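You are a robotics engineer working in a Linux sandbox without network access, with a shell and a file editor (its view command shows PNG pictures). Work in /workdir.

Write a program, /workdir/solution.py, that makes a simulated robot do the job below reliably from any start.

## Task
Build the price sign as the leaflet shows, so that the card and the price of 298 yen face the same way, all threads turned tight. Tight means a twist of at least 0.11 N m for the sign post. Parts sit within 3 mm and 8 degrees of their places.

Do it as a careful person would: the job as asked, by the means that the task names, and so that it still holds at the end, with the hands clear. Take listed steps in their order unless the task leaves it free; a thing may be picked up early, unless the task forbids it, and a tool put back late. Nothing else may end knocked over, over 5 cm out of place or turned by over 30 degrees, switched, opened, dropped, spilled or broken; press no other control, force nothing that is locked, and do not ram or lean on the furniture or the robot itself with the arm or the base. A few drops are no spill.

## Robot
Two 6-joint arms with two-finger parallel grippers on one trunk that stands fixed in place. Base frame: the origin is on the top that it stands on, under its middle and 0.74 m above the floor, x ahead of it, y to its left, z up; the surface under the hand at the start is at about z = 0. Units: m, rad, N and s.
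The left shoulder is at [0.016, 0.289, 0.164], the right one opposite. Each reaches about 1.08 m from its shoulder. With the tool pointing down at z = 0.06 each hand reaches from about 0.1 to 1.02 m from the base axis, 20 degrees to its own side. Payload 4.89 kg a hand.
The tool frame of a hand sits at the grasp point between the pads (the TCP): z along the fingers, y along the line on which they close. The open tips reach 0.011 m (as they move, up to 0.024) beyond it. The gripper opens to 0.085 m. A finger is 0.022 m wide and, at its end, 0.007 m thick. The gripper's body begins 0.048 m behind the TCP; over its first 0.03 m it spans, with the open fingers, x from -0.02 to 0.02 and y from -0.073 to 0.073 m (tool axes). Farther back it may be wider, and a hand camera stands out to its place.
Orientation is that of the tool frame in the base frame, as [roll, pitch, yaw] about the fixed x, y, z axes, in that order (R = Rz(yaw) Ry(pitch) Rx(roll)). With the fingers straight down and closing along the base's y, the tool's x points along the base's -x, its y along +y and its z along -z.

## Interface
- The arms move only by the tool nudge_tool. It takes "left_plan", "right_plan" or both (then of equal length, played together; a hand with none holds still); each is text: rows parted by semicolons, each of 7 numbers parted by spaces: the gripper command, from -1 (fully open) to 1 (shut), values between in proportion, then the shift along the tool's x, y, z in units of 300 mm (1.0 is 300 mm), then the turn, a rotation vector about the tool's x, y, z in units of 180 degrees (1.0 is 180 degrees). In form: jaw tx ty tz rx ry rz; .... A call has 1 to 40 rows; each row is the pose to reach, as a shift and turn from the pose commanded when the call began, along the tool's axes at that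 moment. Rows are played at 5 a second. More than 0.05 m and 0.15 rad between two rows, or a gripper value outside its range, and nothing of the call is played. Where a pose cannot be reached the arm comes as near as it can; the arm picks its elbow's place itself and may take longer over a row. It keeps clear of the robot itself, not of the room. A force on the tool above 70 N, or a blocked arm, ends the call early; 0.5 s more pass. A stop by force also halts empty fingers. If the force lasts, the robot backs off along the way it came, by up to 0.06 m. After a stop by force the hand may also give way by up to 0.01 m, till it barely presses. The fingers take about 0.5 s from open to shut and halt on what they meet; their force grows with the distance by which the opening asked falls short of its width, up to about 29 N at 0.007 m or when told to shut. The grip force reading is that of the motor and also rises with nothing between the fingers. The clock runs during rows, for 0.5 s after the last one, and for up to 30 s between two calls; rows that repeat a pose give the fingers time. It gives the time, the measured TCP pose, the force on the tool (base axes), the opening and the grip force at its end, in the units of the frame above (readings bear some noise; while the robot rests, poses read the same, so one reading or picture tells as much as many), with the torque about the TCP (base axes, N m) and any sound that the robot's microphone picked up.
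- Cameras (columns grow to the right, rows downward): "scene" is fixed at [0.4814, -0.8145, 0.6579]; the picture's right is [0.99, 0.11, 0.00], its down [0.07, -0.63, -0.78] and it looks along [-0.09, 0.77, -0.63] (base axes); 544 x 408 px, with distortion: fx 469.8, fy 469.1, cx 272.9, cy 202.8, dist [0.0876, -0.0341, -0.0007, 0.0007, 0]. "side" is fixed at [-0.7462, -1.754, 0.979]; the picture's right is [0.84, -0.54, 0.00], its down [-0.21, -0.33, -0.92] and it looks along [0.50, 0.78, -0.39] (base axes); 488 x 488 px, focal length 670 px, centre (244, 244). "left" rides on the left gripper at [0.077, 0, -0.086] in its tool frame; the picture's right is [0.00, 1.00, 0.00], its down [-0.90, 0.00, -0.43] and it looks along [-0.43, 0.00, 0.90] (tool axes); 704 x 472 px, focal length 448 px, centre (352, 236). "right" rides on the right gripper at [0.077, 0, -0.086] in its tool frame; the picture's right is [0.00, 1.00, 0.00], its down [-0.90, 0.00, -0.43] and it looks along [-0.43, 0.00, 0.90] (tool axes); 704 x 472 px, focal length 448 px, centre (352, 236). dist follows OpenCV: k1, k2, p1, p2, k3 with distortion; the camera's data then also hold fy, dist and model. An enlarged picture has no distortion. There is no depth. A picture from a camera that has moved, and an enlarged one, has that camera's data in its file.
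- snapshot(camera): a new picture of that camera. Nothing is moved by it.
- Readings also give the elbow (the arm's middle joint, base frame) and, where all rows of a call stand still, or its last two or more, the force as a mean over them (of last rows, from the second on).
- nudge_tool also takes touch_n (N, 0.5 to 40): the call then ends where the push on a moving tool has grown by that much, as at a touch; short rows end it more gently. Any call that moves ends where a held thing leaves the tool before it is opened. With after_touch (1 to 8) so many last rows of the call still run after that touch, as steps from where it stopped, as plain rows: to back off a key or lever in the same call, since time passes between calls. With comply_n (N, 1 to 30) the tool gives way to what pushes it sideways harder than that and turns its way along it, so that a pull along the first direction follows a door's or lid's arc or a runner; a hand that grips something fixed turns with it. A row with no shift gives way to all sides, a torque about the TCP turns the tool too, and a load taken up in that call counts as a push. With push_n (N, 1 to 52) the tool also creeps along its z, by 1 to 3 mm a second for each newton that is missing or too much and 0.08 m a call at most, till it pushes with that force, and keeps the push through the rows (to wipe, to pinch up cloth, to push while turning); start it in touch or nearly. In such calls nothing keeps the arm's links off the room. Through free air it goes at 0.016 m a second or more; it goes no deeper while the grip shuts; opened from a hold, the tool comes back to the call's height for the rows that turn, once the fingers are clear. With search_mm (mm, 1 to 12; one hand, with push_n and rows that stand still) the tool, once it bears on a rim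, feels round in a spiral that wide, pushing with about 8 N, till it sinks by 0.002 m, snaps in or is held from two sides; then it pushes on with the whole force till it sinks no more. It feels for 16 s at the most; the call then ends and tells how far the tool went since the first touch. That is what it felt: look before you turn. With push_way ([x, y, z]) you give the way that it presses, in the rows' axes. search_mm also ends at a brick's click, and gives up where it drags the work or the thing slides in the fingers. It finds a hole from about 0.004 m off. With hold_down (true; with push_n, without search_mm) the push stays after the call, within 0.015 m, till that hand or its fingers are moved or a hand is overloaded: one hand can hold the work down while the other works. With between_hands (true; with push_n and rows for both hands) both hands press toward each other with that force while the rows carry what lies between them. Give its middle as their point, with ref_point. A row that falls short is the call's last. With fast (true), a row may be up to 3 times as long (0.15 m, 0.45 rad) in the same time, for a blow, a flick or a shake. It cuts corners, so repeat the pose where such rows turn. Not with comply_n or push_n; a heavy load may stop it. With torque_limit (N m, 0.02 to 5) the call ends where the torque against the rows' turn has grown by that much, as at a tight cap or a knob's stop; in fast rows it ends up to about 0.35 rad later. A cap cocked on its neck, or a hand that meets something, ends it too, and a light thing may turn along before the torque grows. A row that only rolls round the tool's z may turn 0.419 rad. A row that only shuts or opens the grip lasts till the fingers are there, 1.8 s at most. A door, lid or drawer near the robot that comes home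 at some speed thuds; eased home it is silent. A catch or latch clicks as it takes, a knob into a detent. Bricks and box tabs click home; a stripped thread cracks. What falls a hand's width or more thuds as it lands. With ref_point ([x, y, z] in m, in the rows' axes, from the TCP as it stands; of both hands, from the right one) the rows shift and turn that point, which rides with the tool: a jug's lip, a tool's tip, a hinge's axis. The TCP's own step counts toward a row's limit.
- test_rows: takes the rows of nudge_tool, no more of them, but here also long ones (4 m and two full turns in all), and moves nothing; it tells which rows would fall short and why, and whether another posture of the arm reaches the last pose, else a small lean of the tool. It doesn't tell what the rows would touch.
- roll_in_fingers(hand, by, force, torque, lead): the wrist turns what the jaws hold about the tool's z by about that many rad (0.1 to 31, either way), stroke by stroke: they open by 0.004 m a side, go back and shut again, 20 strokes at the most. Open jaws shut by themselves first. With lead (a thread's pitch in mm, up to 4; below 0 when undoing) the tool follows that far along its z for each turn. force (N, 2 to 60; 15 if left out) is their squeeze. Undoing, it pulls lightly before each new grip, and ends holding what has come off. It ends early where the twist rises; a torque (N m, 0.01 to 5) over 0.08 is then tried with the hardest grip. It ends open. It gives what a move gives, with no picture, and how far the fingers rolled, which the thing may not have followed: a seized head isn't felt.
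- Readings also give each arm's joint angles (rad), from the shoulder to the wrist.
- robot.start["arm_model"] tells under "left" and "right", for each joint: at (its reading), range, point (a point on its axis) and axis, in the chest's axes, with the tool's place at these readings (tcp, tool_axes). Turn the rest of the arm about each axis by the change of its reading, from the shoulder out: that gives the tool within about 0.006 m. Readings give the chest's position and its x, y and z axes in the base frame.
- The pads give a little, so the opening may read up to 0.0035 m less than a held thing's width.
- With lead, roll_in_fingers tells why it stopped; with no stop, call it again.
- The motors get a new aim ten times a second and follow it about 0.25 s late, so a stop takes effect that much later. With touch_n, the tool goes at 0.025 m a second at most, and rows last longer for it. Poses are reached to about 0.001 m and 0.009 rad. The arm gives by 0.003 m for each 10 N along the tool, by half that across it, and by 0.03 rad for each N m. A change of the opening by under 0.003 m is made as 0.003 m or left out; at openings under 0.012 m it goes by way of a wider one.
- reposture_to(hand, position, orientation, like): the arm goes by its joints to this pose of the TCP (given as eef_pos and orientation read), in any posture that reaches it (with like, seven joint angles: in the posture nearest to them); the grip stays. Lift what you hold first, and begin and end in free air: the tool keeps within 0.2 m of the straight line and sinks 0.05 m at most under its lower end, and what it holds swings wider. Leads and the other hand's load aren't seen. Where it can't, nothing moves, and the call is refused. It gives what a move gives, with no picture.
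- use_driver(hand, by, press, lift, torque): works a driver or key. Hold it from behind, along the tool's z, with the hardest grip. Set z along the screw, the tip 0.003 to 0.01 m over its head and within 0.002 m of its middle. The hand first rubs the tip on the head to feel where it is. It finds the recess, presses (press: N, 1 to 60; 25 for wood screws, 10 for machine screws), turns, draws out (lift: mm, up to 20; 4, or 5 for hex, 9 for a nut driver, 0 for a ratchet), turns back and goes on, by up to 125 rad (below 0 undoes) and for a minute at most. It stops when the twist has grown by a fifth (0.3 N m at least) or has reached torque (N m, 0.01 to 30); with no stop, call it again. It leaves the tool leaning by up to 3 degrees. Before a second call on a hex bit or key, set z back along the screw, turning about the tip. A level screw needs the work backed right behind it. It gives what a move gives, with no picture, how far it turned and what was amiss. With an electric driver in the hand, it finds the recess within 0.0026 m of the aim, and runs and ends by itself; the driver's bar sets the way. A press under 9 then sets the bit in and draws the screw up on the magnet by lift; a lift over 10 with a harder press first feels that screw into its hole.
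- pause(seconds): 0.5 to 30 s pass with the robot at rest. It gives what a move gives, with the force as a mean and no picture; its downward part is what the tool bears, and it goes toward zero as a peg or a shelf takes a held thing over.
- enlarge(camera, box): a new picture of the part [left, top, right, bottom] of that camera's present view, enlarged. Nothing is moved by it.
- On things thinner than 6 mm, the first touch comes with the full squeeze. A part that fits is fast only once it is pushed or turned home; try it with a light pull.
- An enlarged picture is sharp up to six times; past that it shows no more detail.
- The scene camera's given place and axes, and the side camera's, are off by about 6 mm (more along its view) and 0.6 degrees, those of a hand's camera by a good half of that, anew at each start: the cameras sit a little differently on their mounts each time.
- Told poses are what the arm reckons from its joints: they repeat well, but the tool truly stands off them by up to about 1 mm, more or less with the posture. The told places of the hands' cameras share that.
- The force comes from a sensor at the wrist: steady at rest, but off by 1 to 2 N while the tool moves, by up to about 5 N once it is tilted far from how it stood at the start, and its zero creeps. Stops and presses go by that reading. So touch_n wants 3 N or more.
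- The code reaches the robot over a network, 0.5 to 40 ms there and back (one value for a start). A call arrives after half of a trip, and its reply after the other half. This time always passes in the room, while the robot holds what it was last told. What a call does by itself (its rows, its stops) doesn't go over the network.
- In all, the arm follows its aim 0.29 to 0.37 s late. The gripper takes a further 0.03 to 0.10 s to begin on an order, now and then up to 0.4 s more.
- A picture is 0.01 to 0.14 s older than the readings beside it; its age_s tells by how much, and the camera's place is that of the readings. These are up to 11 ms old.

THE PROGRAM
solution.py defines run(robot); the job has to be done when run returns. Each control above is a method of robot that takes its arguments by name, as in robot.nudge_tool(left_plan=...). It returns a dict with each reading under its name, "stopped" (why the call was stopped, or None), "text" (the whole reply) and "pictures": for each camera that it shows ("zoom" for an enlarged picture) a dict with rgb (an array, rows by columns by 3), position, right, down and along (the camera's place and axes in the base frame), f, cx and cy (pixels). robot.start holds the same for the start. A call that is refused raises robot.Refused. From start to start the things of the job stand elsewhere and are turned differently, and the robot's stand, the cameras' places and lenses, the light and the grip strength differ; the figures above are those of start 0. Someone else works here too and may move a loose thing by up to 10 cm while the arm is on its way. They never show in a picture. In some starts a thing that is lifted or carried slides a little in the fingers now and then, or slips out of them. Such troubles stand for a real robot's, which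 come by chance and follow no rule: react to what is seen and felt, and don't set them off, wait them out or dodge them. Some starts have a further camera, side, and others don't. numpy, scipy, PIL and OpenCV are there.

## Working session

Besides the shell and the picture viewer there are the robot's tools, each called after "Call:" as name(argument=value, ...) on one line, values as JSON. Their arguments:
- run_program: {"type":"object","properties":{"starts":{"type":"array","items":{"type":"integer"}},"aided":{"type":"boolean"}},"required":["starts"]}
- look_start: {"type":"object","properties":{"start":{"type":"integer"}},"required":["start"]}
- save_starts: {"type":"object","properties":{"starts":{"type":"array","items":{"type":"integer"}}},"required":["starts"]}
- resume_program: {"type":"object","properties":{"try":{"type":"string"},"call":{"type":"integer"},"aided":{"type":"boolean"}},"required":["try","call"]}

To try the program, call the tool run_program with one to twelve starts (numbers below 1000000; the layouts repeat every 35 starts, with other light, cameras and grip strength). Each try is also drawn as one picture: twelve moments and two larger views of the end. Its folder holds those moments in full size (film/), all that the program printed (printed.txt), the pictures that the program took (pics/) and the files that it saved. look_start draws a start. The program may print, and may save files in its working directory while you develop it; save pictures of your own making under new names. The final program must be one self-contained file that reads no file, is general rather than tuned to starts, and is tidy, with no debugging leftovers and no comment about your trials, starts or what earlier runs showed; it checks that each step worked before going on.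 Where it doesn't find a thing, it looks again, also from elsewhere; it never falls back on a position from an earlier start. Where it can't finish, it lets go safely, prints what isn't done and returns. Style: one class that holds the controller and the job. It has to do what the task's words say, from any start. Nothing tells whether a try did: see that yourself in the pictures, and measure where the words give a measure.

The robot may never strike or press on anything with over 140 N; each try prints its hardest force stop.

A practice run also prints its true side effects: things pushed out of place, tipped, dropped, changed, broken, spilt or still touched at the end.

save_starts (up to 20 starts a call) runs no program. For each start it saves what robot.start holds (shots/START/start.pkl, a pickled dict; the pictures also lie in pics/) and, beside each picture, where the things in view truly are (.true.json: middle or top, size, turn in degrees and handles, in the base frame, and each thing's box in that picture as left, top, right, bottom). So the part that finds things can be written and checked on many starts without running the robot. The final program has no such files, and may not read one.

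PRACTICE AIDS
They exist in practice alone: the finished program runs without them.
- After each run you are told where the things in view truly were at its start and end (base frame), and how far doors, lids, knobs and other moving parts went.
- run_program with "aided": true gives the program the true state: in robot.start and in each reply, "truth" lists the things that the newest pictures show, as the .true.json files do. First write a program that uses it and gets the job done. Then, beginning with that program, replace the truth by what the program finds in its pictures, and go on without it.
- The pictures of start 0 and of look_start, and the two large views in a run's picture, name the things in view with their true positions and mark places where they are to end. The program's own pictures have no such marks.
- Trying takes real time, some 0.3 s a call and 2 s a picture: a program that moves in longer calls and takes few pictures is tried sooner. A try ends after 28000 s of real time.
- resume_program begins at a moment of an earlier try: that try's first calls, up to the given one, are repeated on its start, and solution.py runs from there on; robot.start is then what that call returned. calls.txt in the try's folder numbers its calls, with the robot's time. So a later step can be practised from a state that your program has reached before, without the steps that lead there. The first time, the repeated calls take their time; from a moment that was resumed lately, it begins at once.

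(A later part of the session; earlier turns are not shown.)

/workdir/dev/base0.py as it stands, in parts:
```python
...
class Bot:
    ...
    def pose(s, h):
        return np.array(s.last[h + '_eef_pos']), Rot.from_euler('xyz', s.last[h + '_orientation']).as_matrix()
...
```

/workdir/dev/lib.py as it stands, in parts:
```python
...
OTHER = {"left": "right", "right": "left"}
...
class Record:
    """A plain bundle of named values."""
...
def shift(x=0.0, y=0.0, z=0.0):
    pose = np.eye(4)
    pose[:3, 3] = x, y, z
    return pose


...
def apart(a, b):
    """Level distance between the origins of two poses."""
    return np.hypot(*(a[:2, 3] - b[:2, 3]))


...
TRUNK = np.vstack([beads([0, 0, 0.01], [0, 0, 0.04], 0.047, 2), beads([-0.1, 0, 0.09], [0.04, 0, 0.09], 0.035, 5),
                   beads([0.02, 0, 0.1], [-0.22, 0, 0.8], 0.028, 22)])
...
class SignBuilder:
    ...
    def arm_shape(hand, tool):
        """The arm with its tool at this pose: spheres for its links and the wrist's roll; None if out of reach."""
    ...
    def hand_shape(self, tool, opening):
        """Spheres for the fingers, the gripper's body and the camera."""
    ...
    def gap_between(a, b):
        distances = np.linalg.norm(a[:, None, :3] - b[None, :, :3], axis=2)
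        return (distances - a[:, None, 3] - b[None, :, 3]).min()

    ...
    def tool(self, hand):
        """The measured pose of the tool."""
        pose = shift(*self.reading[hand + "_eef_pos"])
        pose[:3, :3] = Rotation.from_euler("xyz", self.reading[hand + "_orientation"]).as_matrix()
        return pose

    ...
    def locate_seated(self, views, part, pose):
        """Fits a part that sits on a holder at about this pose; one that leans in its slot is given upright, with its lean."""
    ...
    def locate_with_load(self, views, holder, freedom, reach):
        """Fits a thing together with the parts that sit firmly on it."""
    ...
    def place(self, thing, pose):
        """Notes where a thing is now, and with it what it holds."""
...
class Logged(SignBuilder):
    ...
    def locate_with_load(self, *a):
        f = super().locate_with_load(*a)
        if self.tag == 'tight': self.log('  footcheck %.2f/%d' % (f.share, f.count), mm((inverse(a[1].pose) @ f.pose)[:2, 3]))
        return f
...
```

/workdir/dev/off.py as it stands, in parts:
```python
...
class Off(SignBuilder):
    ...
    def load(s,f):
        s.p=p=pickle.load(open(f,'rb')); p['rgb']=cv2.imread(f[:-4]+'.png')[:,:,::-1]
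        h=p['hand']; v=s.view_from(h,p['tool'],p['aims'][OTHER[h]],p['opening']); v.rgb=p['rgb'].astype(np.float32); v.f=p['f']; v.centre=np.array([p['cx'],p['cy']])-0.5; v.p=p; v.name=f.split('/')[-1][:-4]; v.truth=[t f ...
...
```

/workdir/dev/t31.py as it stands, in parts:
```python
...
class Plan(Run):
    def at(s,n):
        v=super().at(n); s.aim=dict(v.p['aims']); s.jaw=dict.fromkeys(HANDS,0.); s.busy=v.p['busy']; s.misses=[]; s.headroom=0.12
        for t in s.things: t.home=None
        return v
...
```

View /workdir/dev/m1.png

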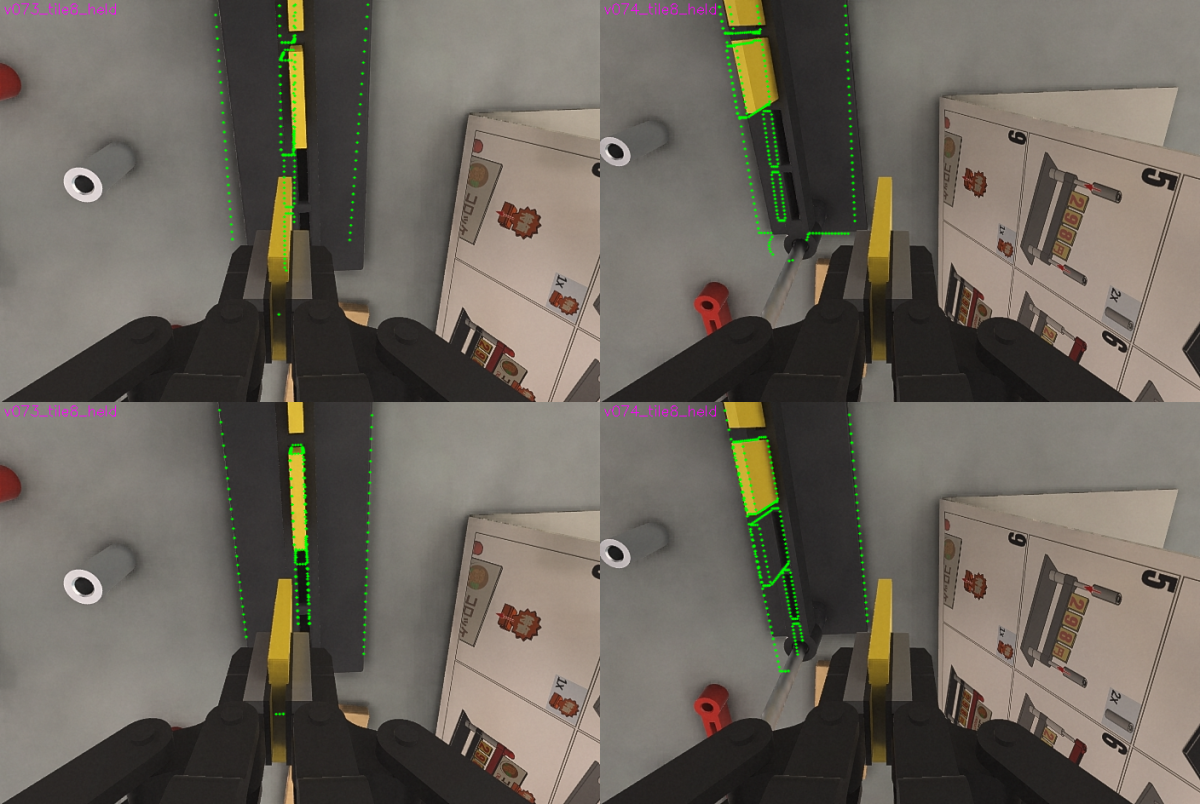

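```bash
cd /workdir/dev; cat > t51.py <<'E'
from t31 import *
import lib
for run,n in (('041_start358',30),('041_start360',72)):
    r=Plan(run); r.at(n); p=pickle.load(open(sorted(glob.glob(r.d+'/follow*.pk'))[0],'rb')); r.reading=p['reading']; h=p['hand']; o=OTHER[h]
    now=SignBuilder.tool(r,h); ot=SignBuilder.tool(r,o); b=r.arm_shape(o,ot); B=dict(near=b.near,middle=b.middle,far=b.far,hand=r.hand_shape(ot,0.085))
    def gaps(t):
        a=r.arm_shape(h,t); A=dict(near=a.near,middle=a.middle,far=a.far,hand=r.hand_shape(t,0.085))
        g=sorted((round(float(r.gap_between(A[i],B[j])),3),i,j) for i in A for j in B)[:2]
        return g,'self %.3f cam %.3f trunk %.3f roll %.2f'%(r.gap_between(np.vstack([a.far,A['hand']]),a.near),r.gap_between(A['hand'][-3:],a.middle),r.gap_between(np.vstack([a.near[9:],a.middle,a.far,A['hand']]),TRUNK),a.roll)
    print(run,'now',now[:3,3]*1e3,gaps(now),p['reading'][h+'_joint angles'])
    P=p['poses']
    for k in list(range(len(P)//2,len(P),3))+[len(P)-1]: print('  ',k,P[k][:3,3]*1e3,gaps(P[k]))
E
python3 t51.py | cut -c1-190; grep -h FOLLOW ../runs/041_start360/log.txt | cut -c1-100 | head -4
```

```text
041_start358 now [224.   88.8 302.1] ([(0.08, 'hand', 'hand'), (0.123, 'hand', 'far')], 'self 0.150 cam 0.122 trunk 0.174 roll 0.29') [0.908, -0.611, 0.0, 2.405, 2.457, 1.819, 0.295]
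   25 [386.8  296.11 470.07] ([(0.176, 'hand', 'far'), (0.208, 'hand', 'hand')], 'self 0.280 cam 0.111 trunk 0.178 roll -0.41')
   28 [358.29 171.22 476.03] ([(0.068, 'hand', 'far'), (0.12, 'far', 'far')], 'self 0.279 cam 0.113 trunk 0.183 roll -0.35')
   31 [321.08  91.   480.  ] ([(0.036, 'hand', 'far'), (0.074, 'far', 'far')], 'self 0.279 cam 0.114 trunk 0.200 roll -0.32')
   34 [321.08  91.   432.  ] ([(-0.001, 'hand', 'far'), (0.037, 'far', 'far')], 'self 0.279 cam 0.117 trunk 0.200 roll -0.32')
   37 [321.08  91.   450.  ] ([(0.012, 'hand', 'far'), (0.05, 'far', 'far')], 'self 0.279 cam 0.117 trunk 0.200 roll -0.32')
   40 [316.27  90.85 473.5 ] ([(0.035, 'hand', 'far'), (0.073, 'far', 'far')], 'self 0.279 cam 0.118 trunk 0.200 roll -0.31')
   43 [285.06  89.88 431.25] ([(0.041, 'hand', 'far'), (0.081, 'far', 'far')], 'self 0.271 cam 0.128 trunk 0.203 roll -0.15')
   46 [249.05  88.75 382.5 ] ([(0.081, 'hand', 'far'), (0.084, 'hand', 'hand')], 'self 0.225 cam 0.131 trunk 0.217 roll 0.10')
   49 [225.03  88.   350.  ] ([(0.086, 'hand', 'hand'), (0.108, 'hand', 'far')], 'self 0.182 cam 0.123 trunk 0.188 roll 0.30')
   50 [225.03  88.   338.18] ([(0.082, 'hand', 'hand'), (0.11, 'hand', 'far')], 'self 0.174 cam 0.123 trunk 0.184 roll 0.30')
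041_start360 now [ 264.1 -145.1  434.4] ([(0.012, 'hand', 'far'), (0.046, 'far', 'far')], 'self 0.276 cam 0.115 trunk 0.198 roll -0.29') [0.553, -0.422, 0.0, 1.691, 1.344, 1.602, -0.295]
   21 [321.08 -91.   420.  ] ([(-0.048, 'hand', 'far'), (-0.034, 'far', 'far')], 'self 0.278 cam 0.117 trunk 0.200 roll -0.32')
   24 [ 277.56 -145.84  445.  ] ([(-0.003, 'hand', 'far'), (0.031, 'far', 'far')], 'self 0.279 cam 0.113 trunk 0.194 roll -0.39')
   27 [ 234.05 -200.67  470.  ] ([(0.067, 'hand', 'far'), (0.103, 'far', 'far')], 'self 0.280 cam 0.106 trunk 0.187 roll -0.50')
   30 [ 229.23 -182.21  446.35] ([(0.067, 'hand', 'far'), (0.102, 'far', 'far')], 'self 0.272 cam 0.121 trunk 0.189 roll -0.31')
   33 [ 221.99 -154.52  410.87] ([(0.069, 'hand', 'far'), (0.094, 'hand', 'hand')], 'self 0.254 cam 0.133 trunk 0.202 roll 0.07')
   36 [ 214.75 -126.83  375.39] ([(0.075, 'hand', 'far'), (0.077, 'hand', 'hand')], 'self 0.227 cam 0.133 trunk 0.198 roll 0.50')
   39 [207.52 -99.14 339.91] ([(0.078, 'hand', 'hand'), (0.087, 'hand', 'far')], 'self 0.210 cam 0.099 trunk 0.136 roll 0.94')
   41 [205.1  -89.91 328.08] ([(0.08, 'hand', 'hand'), (0.092, 'hand', 'far')], 'self 0.209 cam 0.086 trunk 0.109 roll 1.08')
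824 c329 v72   FOLLOW [205.1 -89.9 328.1] z [ 0.64 -0.   -0.76] at [264.1 -145.1 434.4] ['put', 'hov
928 c369 v83   FOLLOW [206.1 -90.2 328.5] z [ 0.64 -0.   -0.76] at [266.6 -146.5 436.5] ['put', 'hov
1025 c408 v94   FOLLOW [205.9 -89.6 327.9] z [ 0.64 -0.   -0.76] at [265.8 -146.2 435.5] ['put', 'ho
1130 c448 v105   FOLLOW [206.3 -89.8 328.2] z [ 0.64 -0.   -0.76] at [267.6 -142.5 415.1] ['put', 'h
```

```bash
cd /workdir/dev; cat > t52.py <<'E'
from t31 import *
import collections
runs=sorted(glob.glob('/workdir/runs/02[89]_*')+glob.glob('/workdir/runs/030_*'))[int(sys.argv[1])::2]; out=[]
for run in runs:
    r=Plan(run)
    for tag in ('blackrail_side','redrail_side','card_side'):
        ns=[int(f.split('/v')[-1][:3]) for f in r.files if tag in f]
        if not ns: continue
        v=r.at(ns[-1]); fit=r.locate_with_load([v],r.sign,(0.002,0.002,0,0,0,0.02),0.005); r.place(r.sign,fit.pose)
        for name,x,h,e in STEPS[3:12]:
            kind='tile' if name.startswith('tile') else name; pose=r.sign.pose@shift(x,0,h)
            there=[t for t in r.things if t.holder is r.sign and t.kind==kind and apart(t.pose,pose)<0.01]
            if not there and (tag,kind) not in (('blackrail_side','tile'),('blackrail_side','tube'),('redrail_side','cap'),('redrail_side','red rail')): continue
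            p=there[0] if there else Record(kind=kind,pose=pose)
            f=r.locate_seated([v],p,p.pose); out.append((kind,tag[:3],bool(there),f.share,f.count,np.abs((f.pose-p.pose)[:3,3]).max()))
pickle.dump(out,open('r%s.pk'%sys.argv[1],'wb'))
E
(timeout 550 python3 t52.py 0 & timeout 550 python3 t52.py 1; wait); python3 - <<'E'
import pickle,numpy as np
np.set_printoptions(precision=2,suppress=True)
o=pickle.load(open('r0.pk','rb'))+pickle.load(open('r1.pk','rb'))
for k in sorted({x[:3] for x in o}):
    a=np.array([x[3:] for x in o if x[:3]==k]); b=a[a[:,1]>12]
    print(k,len(a),len(b),'share',np.percentile(b[:,0],[0,5,20,50,80,95,100]),'count',np.percentile(a[:,1],[5,50]),'off',np.percentile(b[:,2]*1e3,[50,95,100]))
E
```

```text
('cap', 'car', True) 14 14 share [0.81 0.85 1.   1.   1.   1.   1.  ] count [32. 33.] off [0.45 0.69 0.85]
('cap', 'red', False) 34 34 share [0.   0.   0.   0.   0.   0.17 0.19] count [48. 48.] off [0.  1.1 1.6]
('red rail', 'car', True) 7 7 share [0.78 0.79 0.83 0.84 0.94 0.98 1.  ] count [105.6 109. ] off [1.13 1.91 1.99]
('red rail', 'red', False) 17 17 share [0.   0.   0.   0.   0.   0.04 0.08] count [123. 124.] off [0.44 1.88 2.02]
('tile', 'bla', False) 88 88 share [0.   0.   0.   0.   0.   0.13 0.3 ] count [52.7 66. ] off [0.08 2.03 2.61]
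('tile', 'car', True) 28 28 share [0.7  0.73 0.84 0.94 1.   1.   1.  ] count [27. 41.] off [1.01 2.51 2.96]
('tile', 'red', True) 68 68 share [0.64 0.84 0.97 1.   1.   1.   1.  ] count [41. 41.] off [0.87 2.55 3.1 ]
('tube', 'bla', False) 44 44 share [0.13 0.13 0.19 0.23 0.37 0.45 0.46] count [44. 44.] off [0.63 1.43 1.59]Traceback (most recent call last):
  File "<stdin>", line 6, in <module>
    return _quantile_unchecked(
        a, q, axis, out, overwrite_input, method, keepdims, weights)
    return _ureduce(a,
                    func=_quantile_ureduce_func,
    ...<5 lines>...
                    overwrite_input=overwrite_input,
                    method=method)
    r = func(a, **kwargs)
    result = _quantile(arr,
                       quantiles=q,
    ...<2 lines>...
                       out=out,
                       weights=wgt)
    slices_having_nans = np.isnan(arr[-1, ...])
                                  ~~~^^^^^^^^^
IndexError: index -1 is out of bounds for axis 0 with size 0
```

```bash
cd /workdir/dev; wc -l p*.py x_*.py; cat mk.sh; cat p1_head.py p1_parts.py
```

```text
   108 p1_head.py
   135 p1_looks.py
    75 p1_parts.py
   181 p2_arm.py
    13 p2_init.py
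   305 p3_plan.py
   322 p4_find.py
   245 p4_see.py
   558 p5_job.py
     3 p6_run.py
     1 x_blob.py
    42 x_card.py
    43 x_carry.py
     7 x_diag.py
    18 x_drop.py
    12 x_exp.py
   119 x_log.py
    11 x_rail.py
    20 x_rails.py
    18 x_state.py
   101 x_truth.py
  2337 total
#!/bin/bash
cd /workdir/dev; cat p1_head.py p1_parts.py p1_looks.py p2_init.py p2_arm.py p3_plan.py p4_see.py p4_find.py p5_job.py "$@" > ${OUT:-../solution.py}; python3 -c "import ast;ast.parse(open('${OUT:-../solution.py}').read())"
"""Builds the price sign of the leaflet with two arms and their hand cameras.

Poses are 4 x 4 matrices. A part's frame has its origin in the middle of its underside, z up, x along its
length (the way its print is read) and its printed face toward -y. The sign's frame is that of its foot.
"""
from contextlib import contextmanager, suppress
from itertools import chain, islice, product

import cv2
import numpy as np
from scipy.ndimage import gaussian_filter1d, map_coordinates
from scipy.optimize import linear_sum_assignment
from scipy.spatial.transform import Rotation

HANDS = ("left", "right")
OTHER = {"left": "right", "right": "left"}
MIRROR = {"left": np.array([1.0, -1.0, 1.0]), "right": np.ones(3)}
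UP = np.array([0.0, 0.0, 1.0])
DOWN = np.diag([-1.0, 1.0, -1.0, 1.0])
FULL_OPENING = 0.0852
FINGER_BEADS = 14

# The right arm; the left one is its mirror image.
ARM_BASE = np.array([0.06, -0.42, 0.164])
UPPER_ARM, FOREARM, WRIST_LINK, WRIST_OFFSET, HAND_LENGTH = 0.425, 0.392, 0.1, 0.134, 0.242


class Record:
    """A plain bundle of named values."""

    def __init__(self, **values):
        vars(self).update(values)


class Trouble(Exception):
    """A step did not work out."""


def shift(x=0.0, y=0.0, z=0.0):
    pose = np.eye(4)
    pose[:3, 3] = x, y, z
    return pose


def turn(x=0.0, y=0.0, z=0.0):
    pose = np.eye(4)
    pose[:3, :3] = Rotation.from_rotvec([x, y, z]).as_matrix()
    return pose


def flat(x, y, z=0.0, yaw=0.0):
    return shift(x, y, z) @ turn(z=yaw)


def moved(pose, points):
    return np.asarray(points) @ pose[:3, :3].T + pose[:3, 3]


def inverse(pose):
    return np.linalg.inv(pose)


def rotation_vector(pose):
    return Rotation.from_matrix(pose[:3, :3]).as_rotvec()


def heading(pose):
    return np.arctan2(pose[1, 0], pose[0, 0])


def wrapped(angle, period=2 * np.pi):
    return (angle + period / 2) % period - period / 2


def apart(a, b):
    """Level distance between the origins of two poses."""
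    return np.hypot(*(a[:2, 3] - b[:2, 3]))


def stands(pose):
    return pose[2, 2] > 0.95


def unit(v):
    return v / np.maximum(np.linalg.norm(v, axis=-1, keepdims=True), 1e-12)


def beads(a, b, radius, count):
    """Spheres (x, y, z, radius) on the line from a to b."""
    centres = np.linspace(a, b, count)
    return np.c_[centres, np.full(count, radius)]


def box(length, width, bottom, top, x=0.0, y=0.0):
    """A solid: its middle, its half sizes and whether it is round."""
    return x, y, (bottom + top) / 2, length / 2, width / 2, (top - bottom) / 2, 0


def drum(diameter, bottom, top, x=0.0):
    return x, 0, (bottom + top) / 2, diameter / 2, diameter / 2, (top - bottom) / 2, 1


CAMERA_TILT = 0.4447
CAMERA = shift(0.077, 0, -0.086) @ turn(y=-CAMERA_TILT) @ turn(z=np.pi / 2)
FOCAL_LENGTH, PICTURE_SIZE = 448.0, np.array([704, 472])
TRUNK = np.vstack([beads([0, 0, 0.01], [0, 0, 0.04], 0.047, 2), beads([-0.1, 0, 0.09], [0.04, 0, 0.09], 0.035, 5),
                   beads([0.02, 0, 0.1], [-0.22, 0, 0.8], 0.028, 22)])

STUDS = (-0.105, 0.105)
RAIL = [box(0.21, 0.017, 0, 0.022), *(drum(0.025, 0, 0.022, x) for x in STUDS)]
SHAPES = {kind: np.array(solids) for kind, solids in {
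    "foot": [box(0.26, 0.09, 0, 0.01), *(drum(0.008, 0.01, 0.021, x) for x in STUDS)],
    "post": [drum(0.022, 0, 0.04), drum(0.01, 0.04, 0.151)],
    "black rail": RAIL,
    "red rail": RAIL,
    "tile": [box(0.036, 0.005, 0, 0.056)],
    "tube": [drum(0.022, 0, 0.052)],
    "cap": [drum(0.022, 0, 0.026)],
    "card": [box(0.17, 0.004, 0, 0.09)],
    "flag": [box(0.04, 0.018, 0, 0.016), box(0.058, 0.004, 0.016, 0.065)],
    "peg block": [box(0.15, 0.06, 0, 0.012)],
    "tile rack": [box(0.26, 0.044, 0, 0.02)],
    "card rack": [box(0.2, 0.06, 0, 0.02)],
    "leaflet": [box(0.42, 0.19 - y, 0, 0.023 + y * 1.45, y=0.095 + y / 2) for y in np.arange(12) * 0.0152],
}.items()}

ROUND = np.arange(12) * np.pi / 6
ROUND_KINDS = ("post", "tube", "cap")
RAILS = ("black rail", "red rail")
LEANING = ("tile", "card")
# The turns about the upright after which a part looks the same.
TURNS = {**dict.fromkeys(ROUND_KINDS, ROUND), **dict.fromkeys((*RAILS, "flag"), (0, np.pi)), **dict.fromkeys(LEANING, (0,))}


def pinch(height, width, opening, places=(0,), frame=np.eye(4), mounts=True):
    """A way to hold a part: a frame in it whose y the fingers close along, the places along its x (the best first),
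    the part's width there, the opening to come with, and whether the part can be mounted like that."""
    return Record(frame=shift(z=height) @ frame, width=width, opening=opening, places=places, mounts=mounts)


ENDWISE, EDGEWISE = turn(x=np.pi / 2), turn(z=np.pi / 2)
# A part that stands is taken by its first pinch.
PINCHES = {
    "post": [pinch(0.119, 0.01, 0.032), pinch(0.026, 0.022, 0.042, mounts=False),
             *(pinch(height, 0.01, 0.022, mounts=False) for height in (0.058, 0.082))],
    **dict.fromkeys(RAILS, [pinch(0.016, 0.017, 0.036, (0, -0.04, 0.04, -0.07, 0.07)),
                            pinch(0.011, 0.022, 0.034, (0, -0.04, 0.04, -0.07, 0.07), ENDWISE, mounts=False)]),
    "tile": [pinch(0.037, 0.005, 0.022), pinch(0.019, 0.005, 0.022, mounts=False),
             pinch(0.028, 0.056, 0.068, frame=ENDWISE, mounts=False),
             *(pinch(height, 0.036, 0.046, frame=EDGEWISE, mounts=False) for height in (0.043, 0.028, 0.013))],
    "tube": [pinch(0.033, 0.022, 0.042), pinch(0.026, 0.052, 0.068, frame=ENDWISE, mounts=False)],
    "cap": [pinch(0.0155, 0.022, 0.042), pinch(0.013, 0.026, 0.042, frame=ENDWISE, mounts=False)],
    "card": [pinch(0.062, 0.004, 0.026), *(pinch(height, 0.004, 0.032, (0, -0.06, 0.06), mounts=False) for height in (0.025, 0.065))],
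    "flag": [pinch(0.037, 0.004, 0.026, (0, -0.012, 0.012)), pinch(0.0416, 0.058, 0.072, frame=EDGEWISE, mounts=False)],
}
SLOTS = (-0.063, -0.021, 0.021, 0.063)
RACK_SLOTS = (-0.1, -0.05, 0, 0.05, 0.1)
PEGS = (-0.04, 0.04)
# The leaflet's steps: the part, its seat along and above the foot, and how far it slides in.
STEPS = [*(("post", x, 0.01, 0.011) for x in STUDS),
         ("black rail", 0, 0.05, 0.111),
         *((f"tile {mark}", x, 0.056, 0.016) for mark, x in zip(("2", "9", "8", "yen"), SLOTS)),
         *(("tube", x, 0.072, 0.089) for x in STUDS),
         ("red rail", 0, 0.124, 0.037),
         *(("cap", x, 0.146, 0.015) for x in STUDS),
         ("card", 0, 0.13, 0.016),
         ("flag", 0, 0.208, 0.012)]
# How far over its seat a part may bear and count as put in; a post first meets its thread.
BEARING = {"post": (0.0018, 0.007), **dict.fromkeys(RAILS, (-0.005, 0.01))}
# Twists on a post: with a margin over what counts as tight, and at the firm end of its thread.
TIGHT, FIRM = 0.135, 0.24
# The seconds after which a step is not tried anew.
PATIENCE = 1000
PINCH_DEPTH = 0.012
# The slope of a finger that goes under the lying card, and how far it goes.
SCOOP_SLOPE, SCOOP_DEPTH = np.radians(32), 0.02
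SCOOP_OPENING, CLAMP_OPENING = 0.023, 0.02
TILTS = np.radians([0, 12, -12, 24, -24, 36, -36, 45, -45, 54, -54, 63, -63])
ALL_TILTS = np.radians(np.arange(-180, 180, 9))
PARKS = (-0.9, -1.5, -2.2)
LEVELS = (0.15, 0.2, 0.25, 0.3, 0.35, 0.42)
```

```bash
cd /workdir/dev; cat p2_init.py p2_arm.py
```

```text
class SignBuilder:
    def __init__(self, robot):
        self.robot, self.reading = robot, robot.start
        self.mishaps = Trouble, robot.Refused
        self.aim = {hand: self.tool(hand) for hand in HANDS}
        self.jaw = dict.fromkeys(HANDS, -1.0)
        self.held = dict.fromkeys(HANDS)
        self.busy = "right"
        self.things, self.sign, self.misses = [], None, []
        self.headroom = 0.29
        self.mounts = dict.fromkeys(HANDS, CAMERA)
        self.greys = dict.fromkeys(HANDS, np.full(3, 140.0))

    # ------------------------------------------------------------------ the robot's body

    @staticmethod
    def arm_shape(hand, tool):
        """The arm with its tool at this pose: spheres for its links and the wrist's roll; None if out of reach."""
        mirror = MIRROR[hand]
        along, across = tool[:3, 2] * mirror, tool[:3, 0] * mirror
        wrist = tool[:3, 3] * mirror - HAND_LENGTH * along
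        span = np.hypot(*(wrist - ARM_BASE)[:2])
        if span < WRIST_OFFSET + 0.03:
            return None
        pan = np.arctan2(*(wrist - ARM_BASE)[1::-1]) - np.arcsin(WRIST_OFFSET / span)
        out, side = np.array([np.cos(pan), np.sin(pan), 0]), np.array([-np.sin(pan), np.cos(pan), 0])
        link = unit(np.cross(along, side))
        knuckle = wrist - WRIST_LINK * link
        u, v = (knuckle - ARM_BASE) @ out, (knuckle - ARM_BASE)[2]
        cosine = (u * u + v * v - UPPER_ARM ** 2 - FOREARM ** 2) / (2 * UPPER_ARM * FOREARM)
        if not -0.95 < cosine < 0.97 or abs(along @ side) > 0.9:
            return None
        bend = np.arccos(cosine)
        lift = np.arctan2(u, v) - np.arctan2(FOREARM * np.sin(bend), UPPER_ARM + FOREARM * cosine)
        if lift < -1.55 or abs(pan) > 2.8:
            return None
        elbow = ARM_BASE + UPPER_ARM * (np.sin(lift) * out + np.cos(lift) * UP)
        near = np.vstack([beads(ARM_BASE * [1, 1, 0.1], ARM_BASE * [1, 1, 0.2], 0.08, 1),
                          beads(ARM_BASE * [1, 1, 0.45], ARM_BASE * [1, 1, 1.12], 0.06, 4),
                          beads(ARM_BASE + 0.04 * side, ARM_BASE + 0.158 * side, 0.06, 5),
                          beads(ARM_BASE + 0.138 * side, elbow + 0.138 * side, 0.052, 12)])
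        middle = np.vstack([beads(elbow + 0.02 * side, elbow + 0.147 * side, 0.056, 4),
                            beads(elbow + 0.007 * side, knuckle - 0.127 * side, 0.04, 11)])
        far = np.vstack([beads(knuckle - 0.147 * side, knuckle, 0.042, 5),
                         beads(knuckle - 0.02 * link, wrist, 0.042, 4),
                         beads(wrist - 0.02 * along, wrist + 0.1 * along, 0.042, 4)])
        for spheres in (near, middle, far):
            spheres[:, :3] *= mirror
        roll = np.arctan2(np.cross(-link, across) @ along, -link @ across)
        return Record(near=near, middle=middle, far=far, roll=roll)

    @staticmethod
    def tip_reach(opening):
        """How far the finger tips stand out beyond the TCP; they swing on links."""
        sine = 0.635 - (FULL_OPENING - opening) / 2 / 0.05715
        return 0.011 + 0.05715 * (np.sqrt(1 - sine ** 2) - 0.7725)

    def hand_shape(self, tool, opening):
        """Spheres for the fingers, the gripper's body and the camera."""
        half, tip = opening / 2, self.tip_reach(opening)
        pads = [(x, half + 0.0035, tip - depth, 0.005) for x in (-0.006, 0, 0.006) for depth in (0.005, 0.014)]
        pads += [(0, half + 0.006, tip - 0.026, 0.011)]
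        links = [(0, half + 0.012, tip - 0.046, 0.015), (0, half * 0.75 + 0.025, tip - 0.062, 0.016),
                 (0, half * 0.3 + 0.04, -0.08, 0.02)]
        spheres = np.array([(x, side * y, z, r) for x, y, z, r in pads + links for side in (-1, 1)]
                           + [(0, 0, -0.068, 0.022), (0, 0, -0.095, 0.03), (0, 0, -0.13, 0.04),
                              (0.082, 0, -0.1, 0.019), (0.055, 0, -0.113, 0.014), (-0.043, 0, -0.103, 0.024)])
        spheres[:, :3] = moved(tool, spheres[:, :3])
        return spheres

    @staticmethod
    def gap_between(a, b):
        distances = np.linalg.norm(a[:, None, :3] - b[None, :, :3], axis=2)
        return (distances - a[:, None, 3] - b[None, :, 3]).min()

    def body_gap(self, hand, tool, opening, other_tool=None):
        """The room to spare between this arm and itself, the trunk and the other arm."""
        arm = self.arm_shape(hand, tool)
        if arm is None or abs(arm.roll) > 2.95:
            return -1.0
        gripper = self.hand_shape(tool, opening)
        moving = np.vstack([arm.near[9:], arm.middle, arm.far, gripper])
        gaps = [self.gap_between(np.vstack([arm.far, gripper]), arm.near) - 0.033,
                self.gap_between(gripper[-3:], arm.middle) - 0.01,
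                self.gap_between(moving, TRUNK) - 0.01]
        other_tool = self.aim[OTHER[hand]] if other_tool is None else other_tool
        other = self.arm_shape(OTHER[hand], other_tool)
        if other is not None:
            spheres = [other.near, other.middle, other.far, self.hand_shape(other_tool, FULL_OPENING)]
            gaps.append(self.gap_between(moving, np.vstack(spheres)) - 0.05)
        return min(gaps)

    # ------------------------------------------------------------------ moving

    def tool(self, hand):
        """The measured pose of the tool."""
        pose = shift(*self.reading[hand + "_eef_pos"])
        pose[:3, :3] = Rotation.from_euler("xyz", self.reading[hand + "_orientation"]).as_matrix()
        return pose

    def opening(self, hand):
        return self.reading[hand + "_grip_width"]

    def force(self, hand):
        return np.array(self.reading[hand + "_ft_force"])

    def keep_reading(self, hand, reply):
        """Takes a reply over and keeps the commanded pose within one step of the controller from the measured one."""
        self.reading = reply
        tool, aim = self.tool(hand), self.aim[hand]
        slack = 0.0 if reply["stopped"] else 1.0
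        offset = np.clip(aim[:3, 3] - tool[:3, 3], -0.0008 * slack, 0.0008 * slack)
        twist = np.clip(rotation_vector(inverse(tool) @ aim), -0.006 * slack, 0.006 * slack)
        self.aim[hand] = shift(*offset) @ tool @ turn(*twist)
        if self.held[hand]:
            self.held[hand].pose = tool @ self.held[hand].grip

    def plan(self, hand, poses):
        """The poses as rows for the controller, under the name that it takes them by."""
        back = inverse(self.aim[hand])
        rows = [[self.jaw[hand], *(back @ pose)[:3, 3] / 0.3, *rotation_vector(back @ pose) / np.pi] for pose in poses]
        return {hand + "_plan": "; ".join(" ".join(f"{value:.6f}" for value in row) for row in rows)}

    def play(self, hand, poses, **options):
        """Moves the tool through the poses, a row each, and tells why it stopped, if it did."""
        for first in range(0, len(poses), 40):
            chunk = poses[first:first + 40]
            reply = self.robot.nudge_tool(**self.plan(hand, chunk), **options)
            self.aim[hand] = chunk[-1]
            if first + 40 >= len(poses) or reply["stopped"]:
                self.keep_reading(hand, reply)
                return reply["stopped"]

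    def set_opening(self, hand, opening):
        """Chooses the opening that the next rows ask for."""
        self.jaw[hand] = float(np.clip(1 - 2 * opening / FULL_OPENING, -1, 1))

    def move_fingers(self, hand, opening):
        self.set_opening(hand, opening)
        self.play(hand, [self.aim[hand]] * 2)

    @staticmethod
    def line(start, goal, step=0.045, spin=None, pivot=None):
        """Poses from start to goal: straight, or round the pivot; spin is the turn about the upright."""
        if spin is None:
            spin = rotation_vector(goal @ inverse(start))[2]
        rest = rotation_vector(inverse(start) @ turn(z=-spin) @ goal)
        a, b = start[:3, 3], goal[:3, 3]
        length = np.linalg.norm(b - a)
        if pivot is not None:
            from_pivot, to_pivot = complex(*(a - pivot)[:2]), complex(*(b - pivot)[:2])
            sweep = np.log(to_pivot / from_pivot)
            length = np.hypot(abs(sweep) * max(abs(from_pivot), abs(to_pivot)), b[2] - a[2])
        count = int(np.ceil(max(length / step, (abs(spin) + np.linalg.norm(rest)) / 0.135, 1)))
        shares = np.arange(1, count + 1) / count
        if count > 1:
            shares = np.r_[0.4 / count, shares[:-1], 1 - 0.4 / count, 1]
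        poses = []
        for share in shares:
            pose = turn(z=spin * share) @ start @ turn(*rest * share)
            pose[:3, 3] = a + (b - a) * share
            if pivot is not None:
                point = from_pivot * np.exp(sweep * share)
                pose[:2, 3] = pivot[:2] + [point.real, point.imag]
            poses.append(pose)
        return poses

    @staticmethod
    def at_height(pose, height):
        return shift(z=height - pose[2, 3]) @ pose

    def follow(self, hand, poses):
        """Moves through free air and settles at the last pose."""
        goal = poses[-1]
        for _ in range(3):
            stopped = self.play(hand, poses + [goal])
            miss = np.linalg.norm((self.tool(hand) - goal)[:3, 3])
            if stopped or miss > 0.03:
                break
            if miss < 0.002:
                return
            poses = self.line(self.aim[hand], goal)
        raise Trouble(f"the {hand} arm did not get there ({stopped or 'out of reach'})")

    def go(self, hand, goal, step=0.045):
        self.follow(hand, self.line(self.aim[hand], goal, step))

    def draw_back(self, hand):
        """Backs the empty hand out along its fingers, or as much upward as it takes to keep clear."""
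        start = self.aim[hand]
        goals = [shift(*0.06 * unit(share * UP - (1 - share) * start[:3, 2])) @ start for share in (0, 0.35, 0.7, 1)]
        goal = max(goals, key=lambda goal: min(*self.travel_gaps(hand, goal)[:2], 0))
        self.play(hand, self.line(start, goal, 0.02) + [goal])
```

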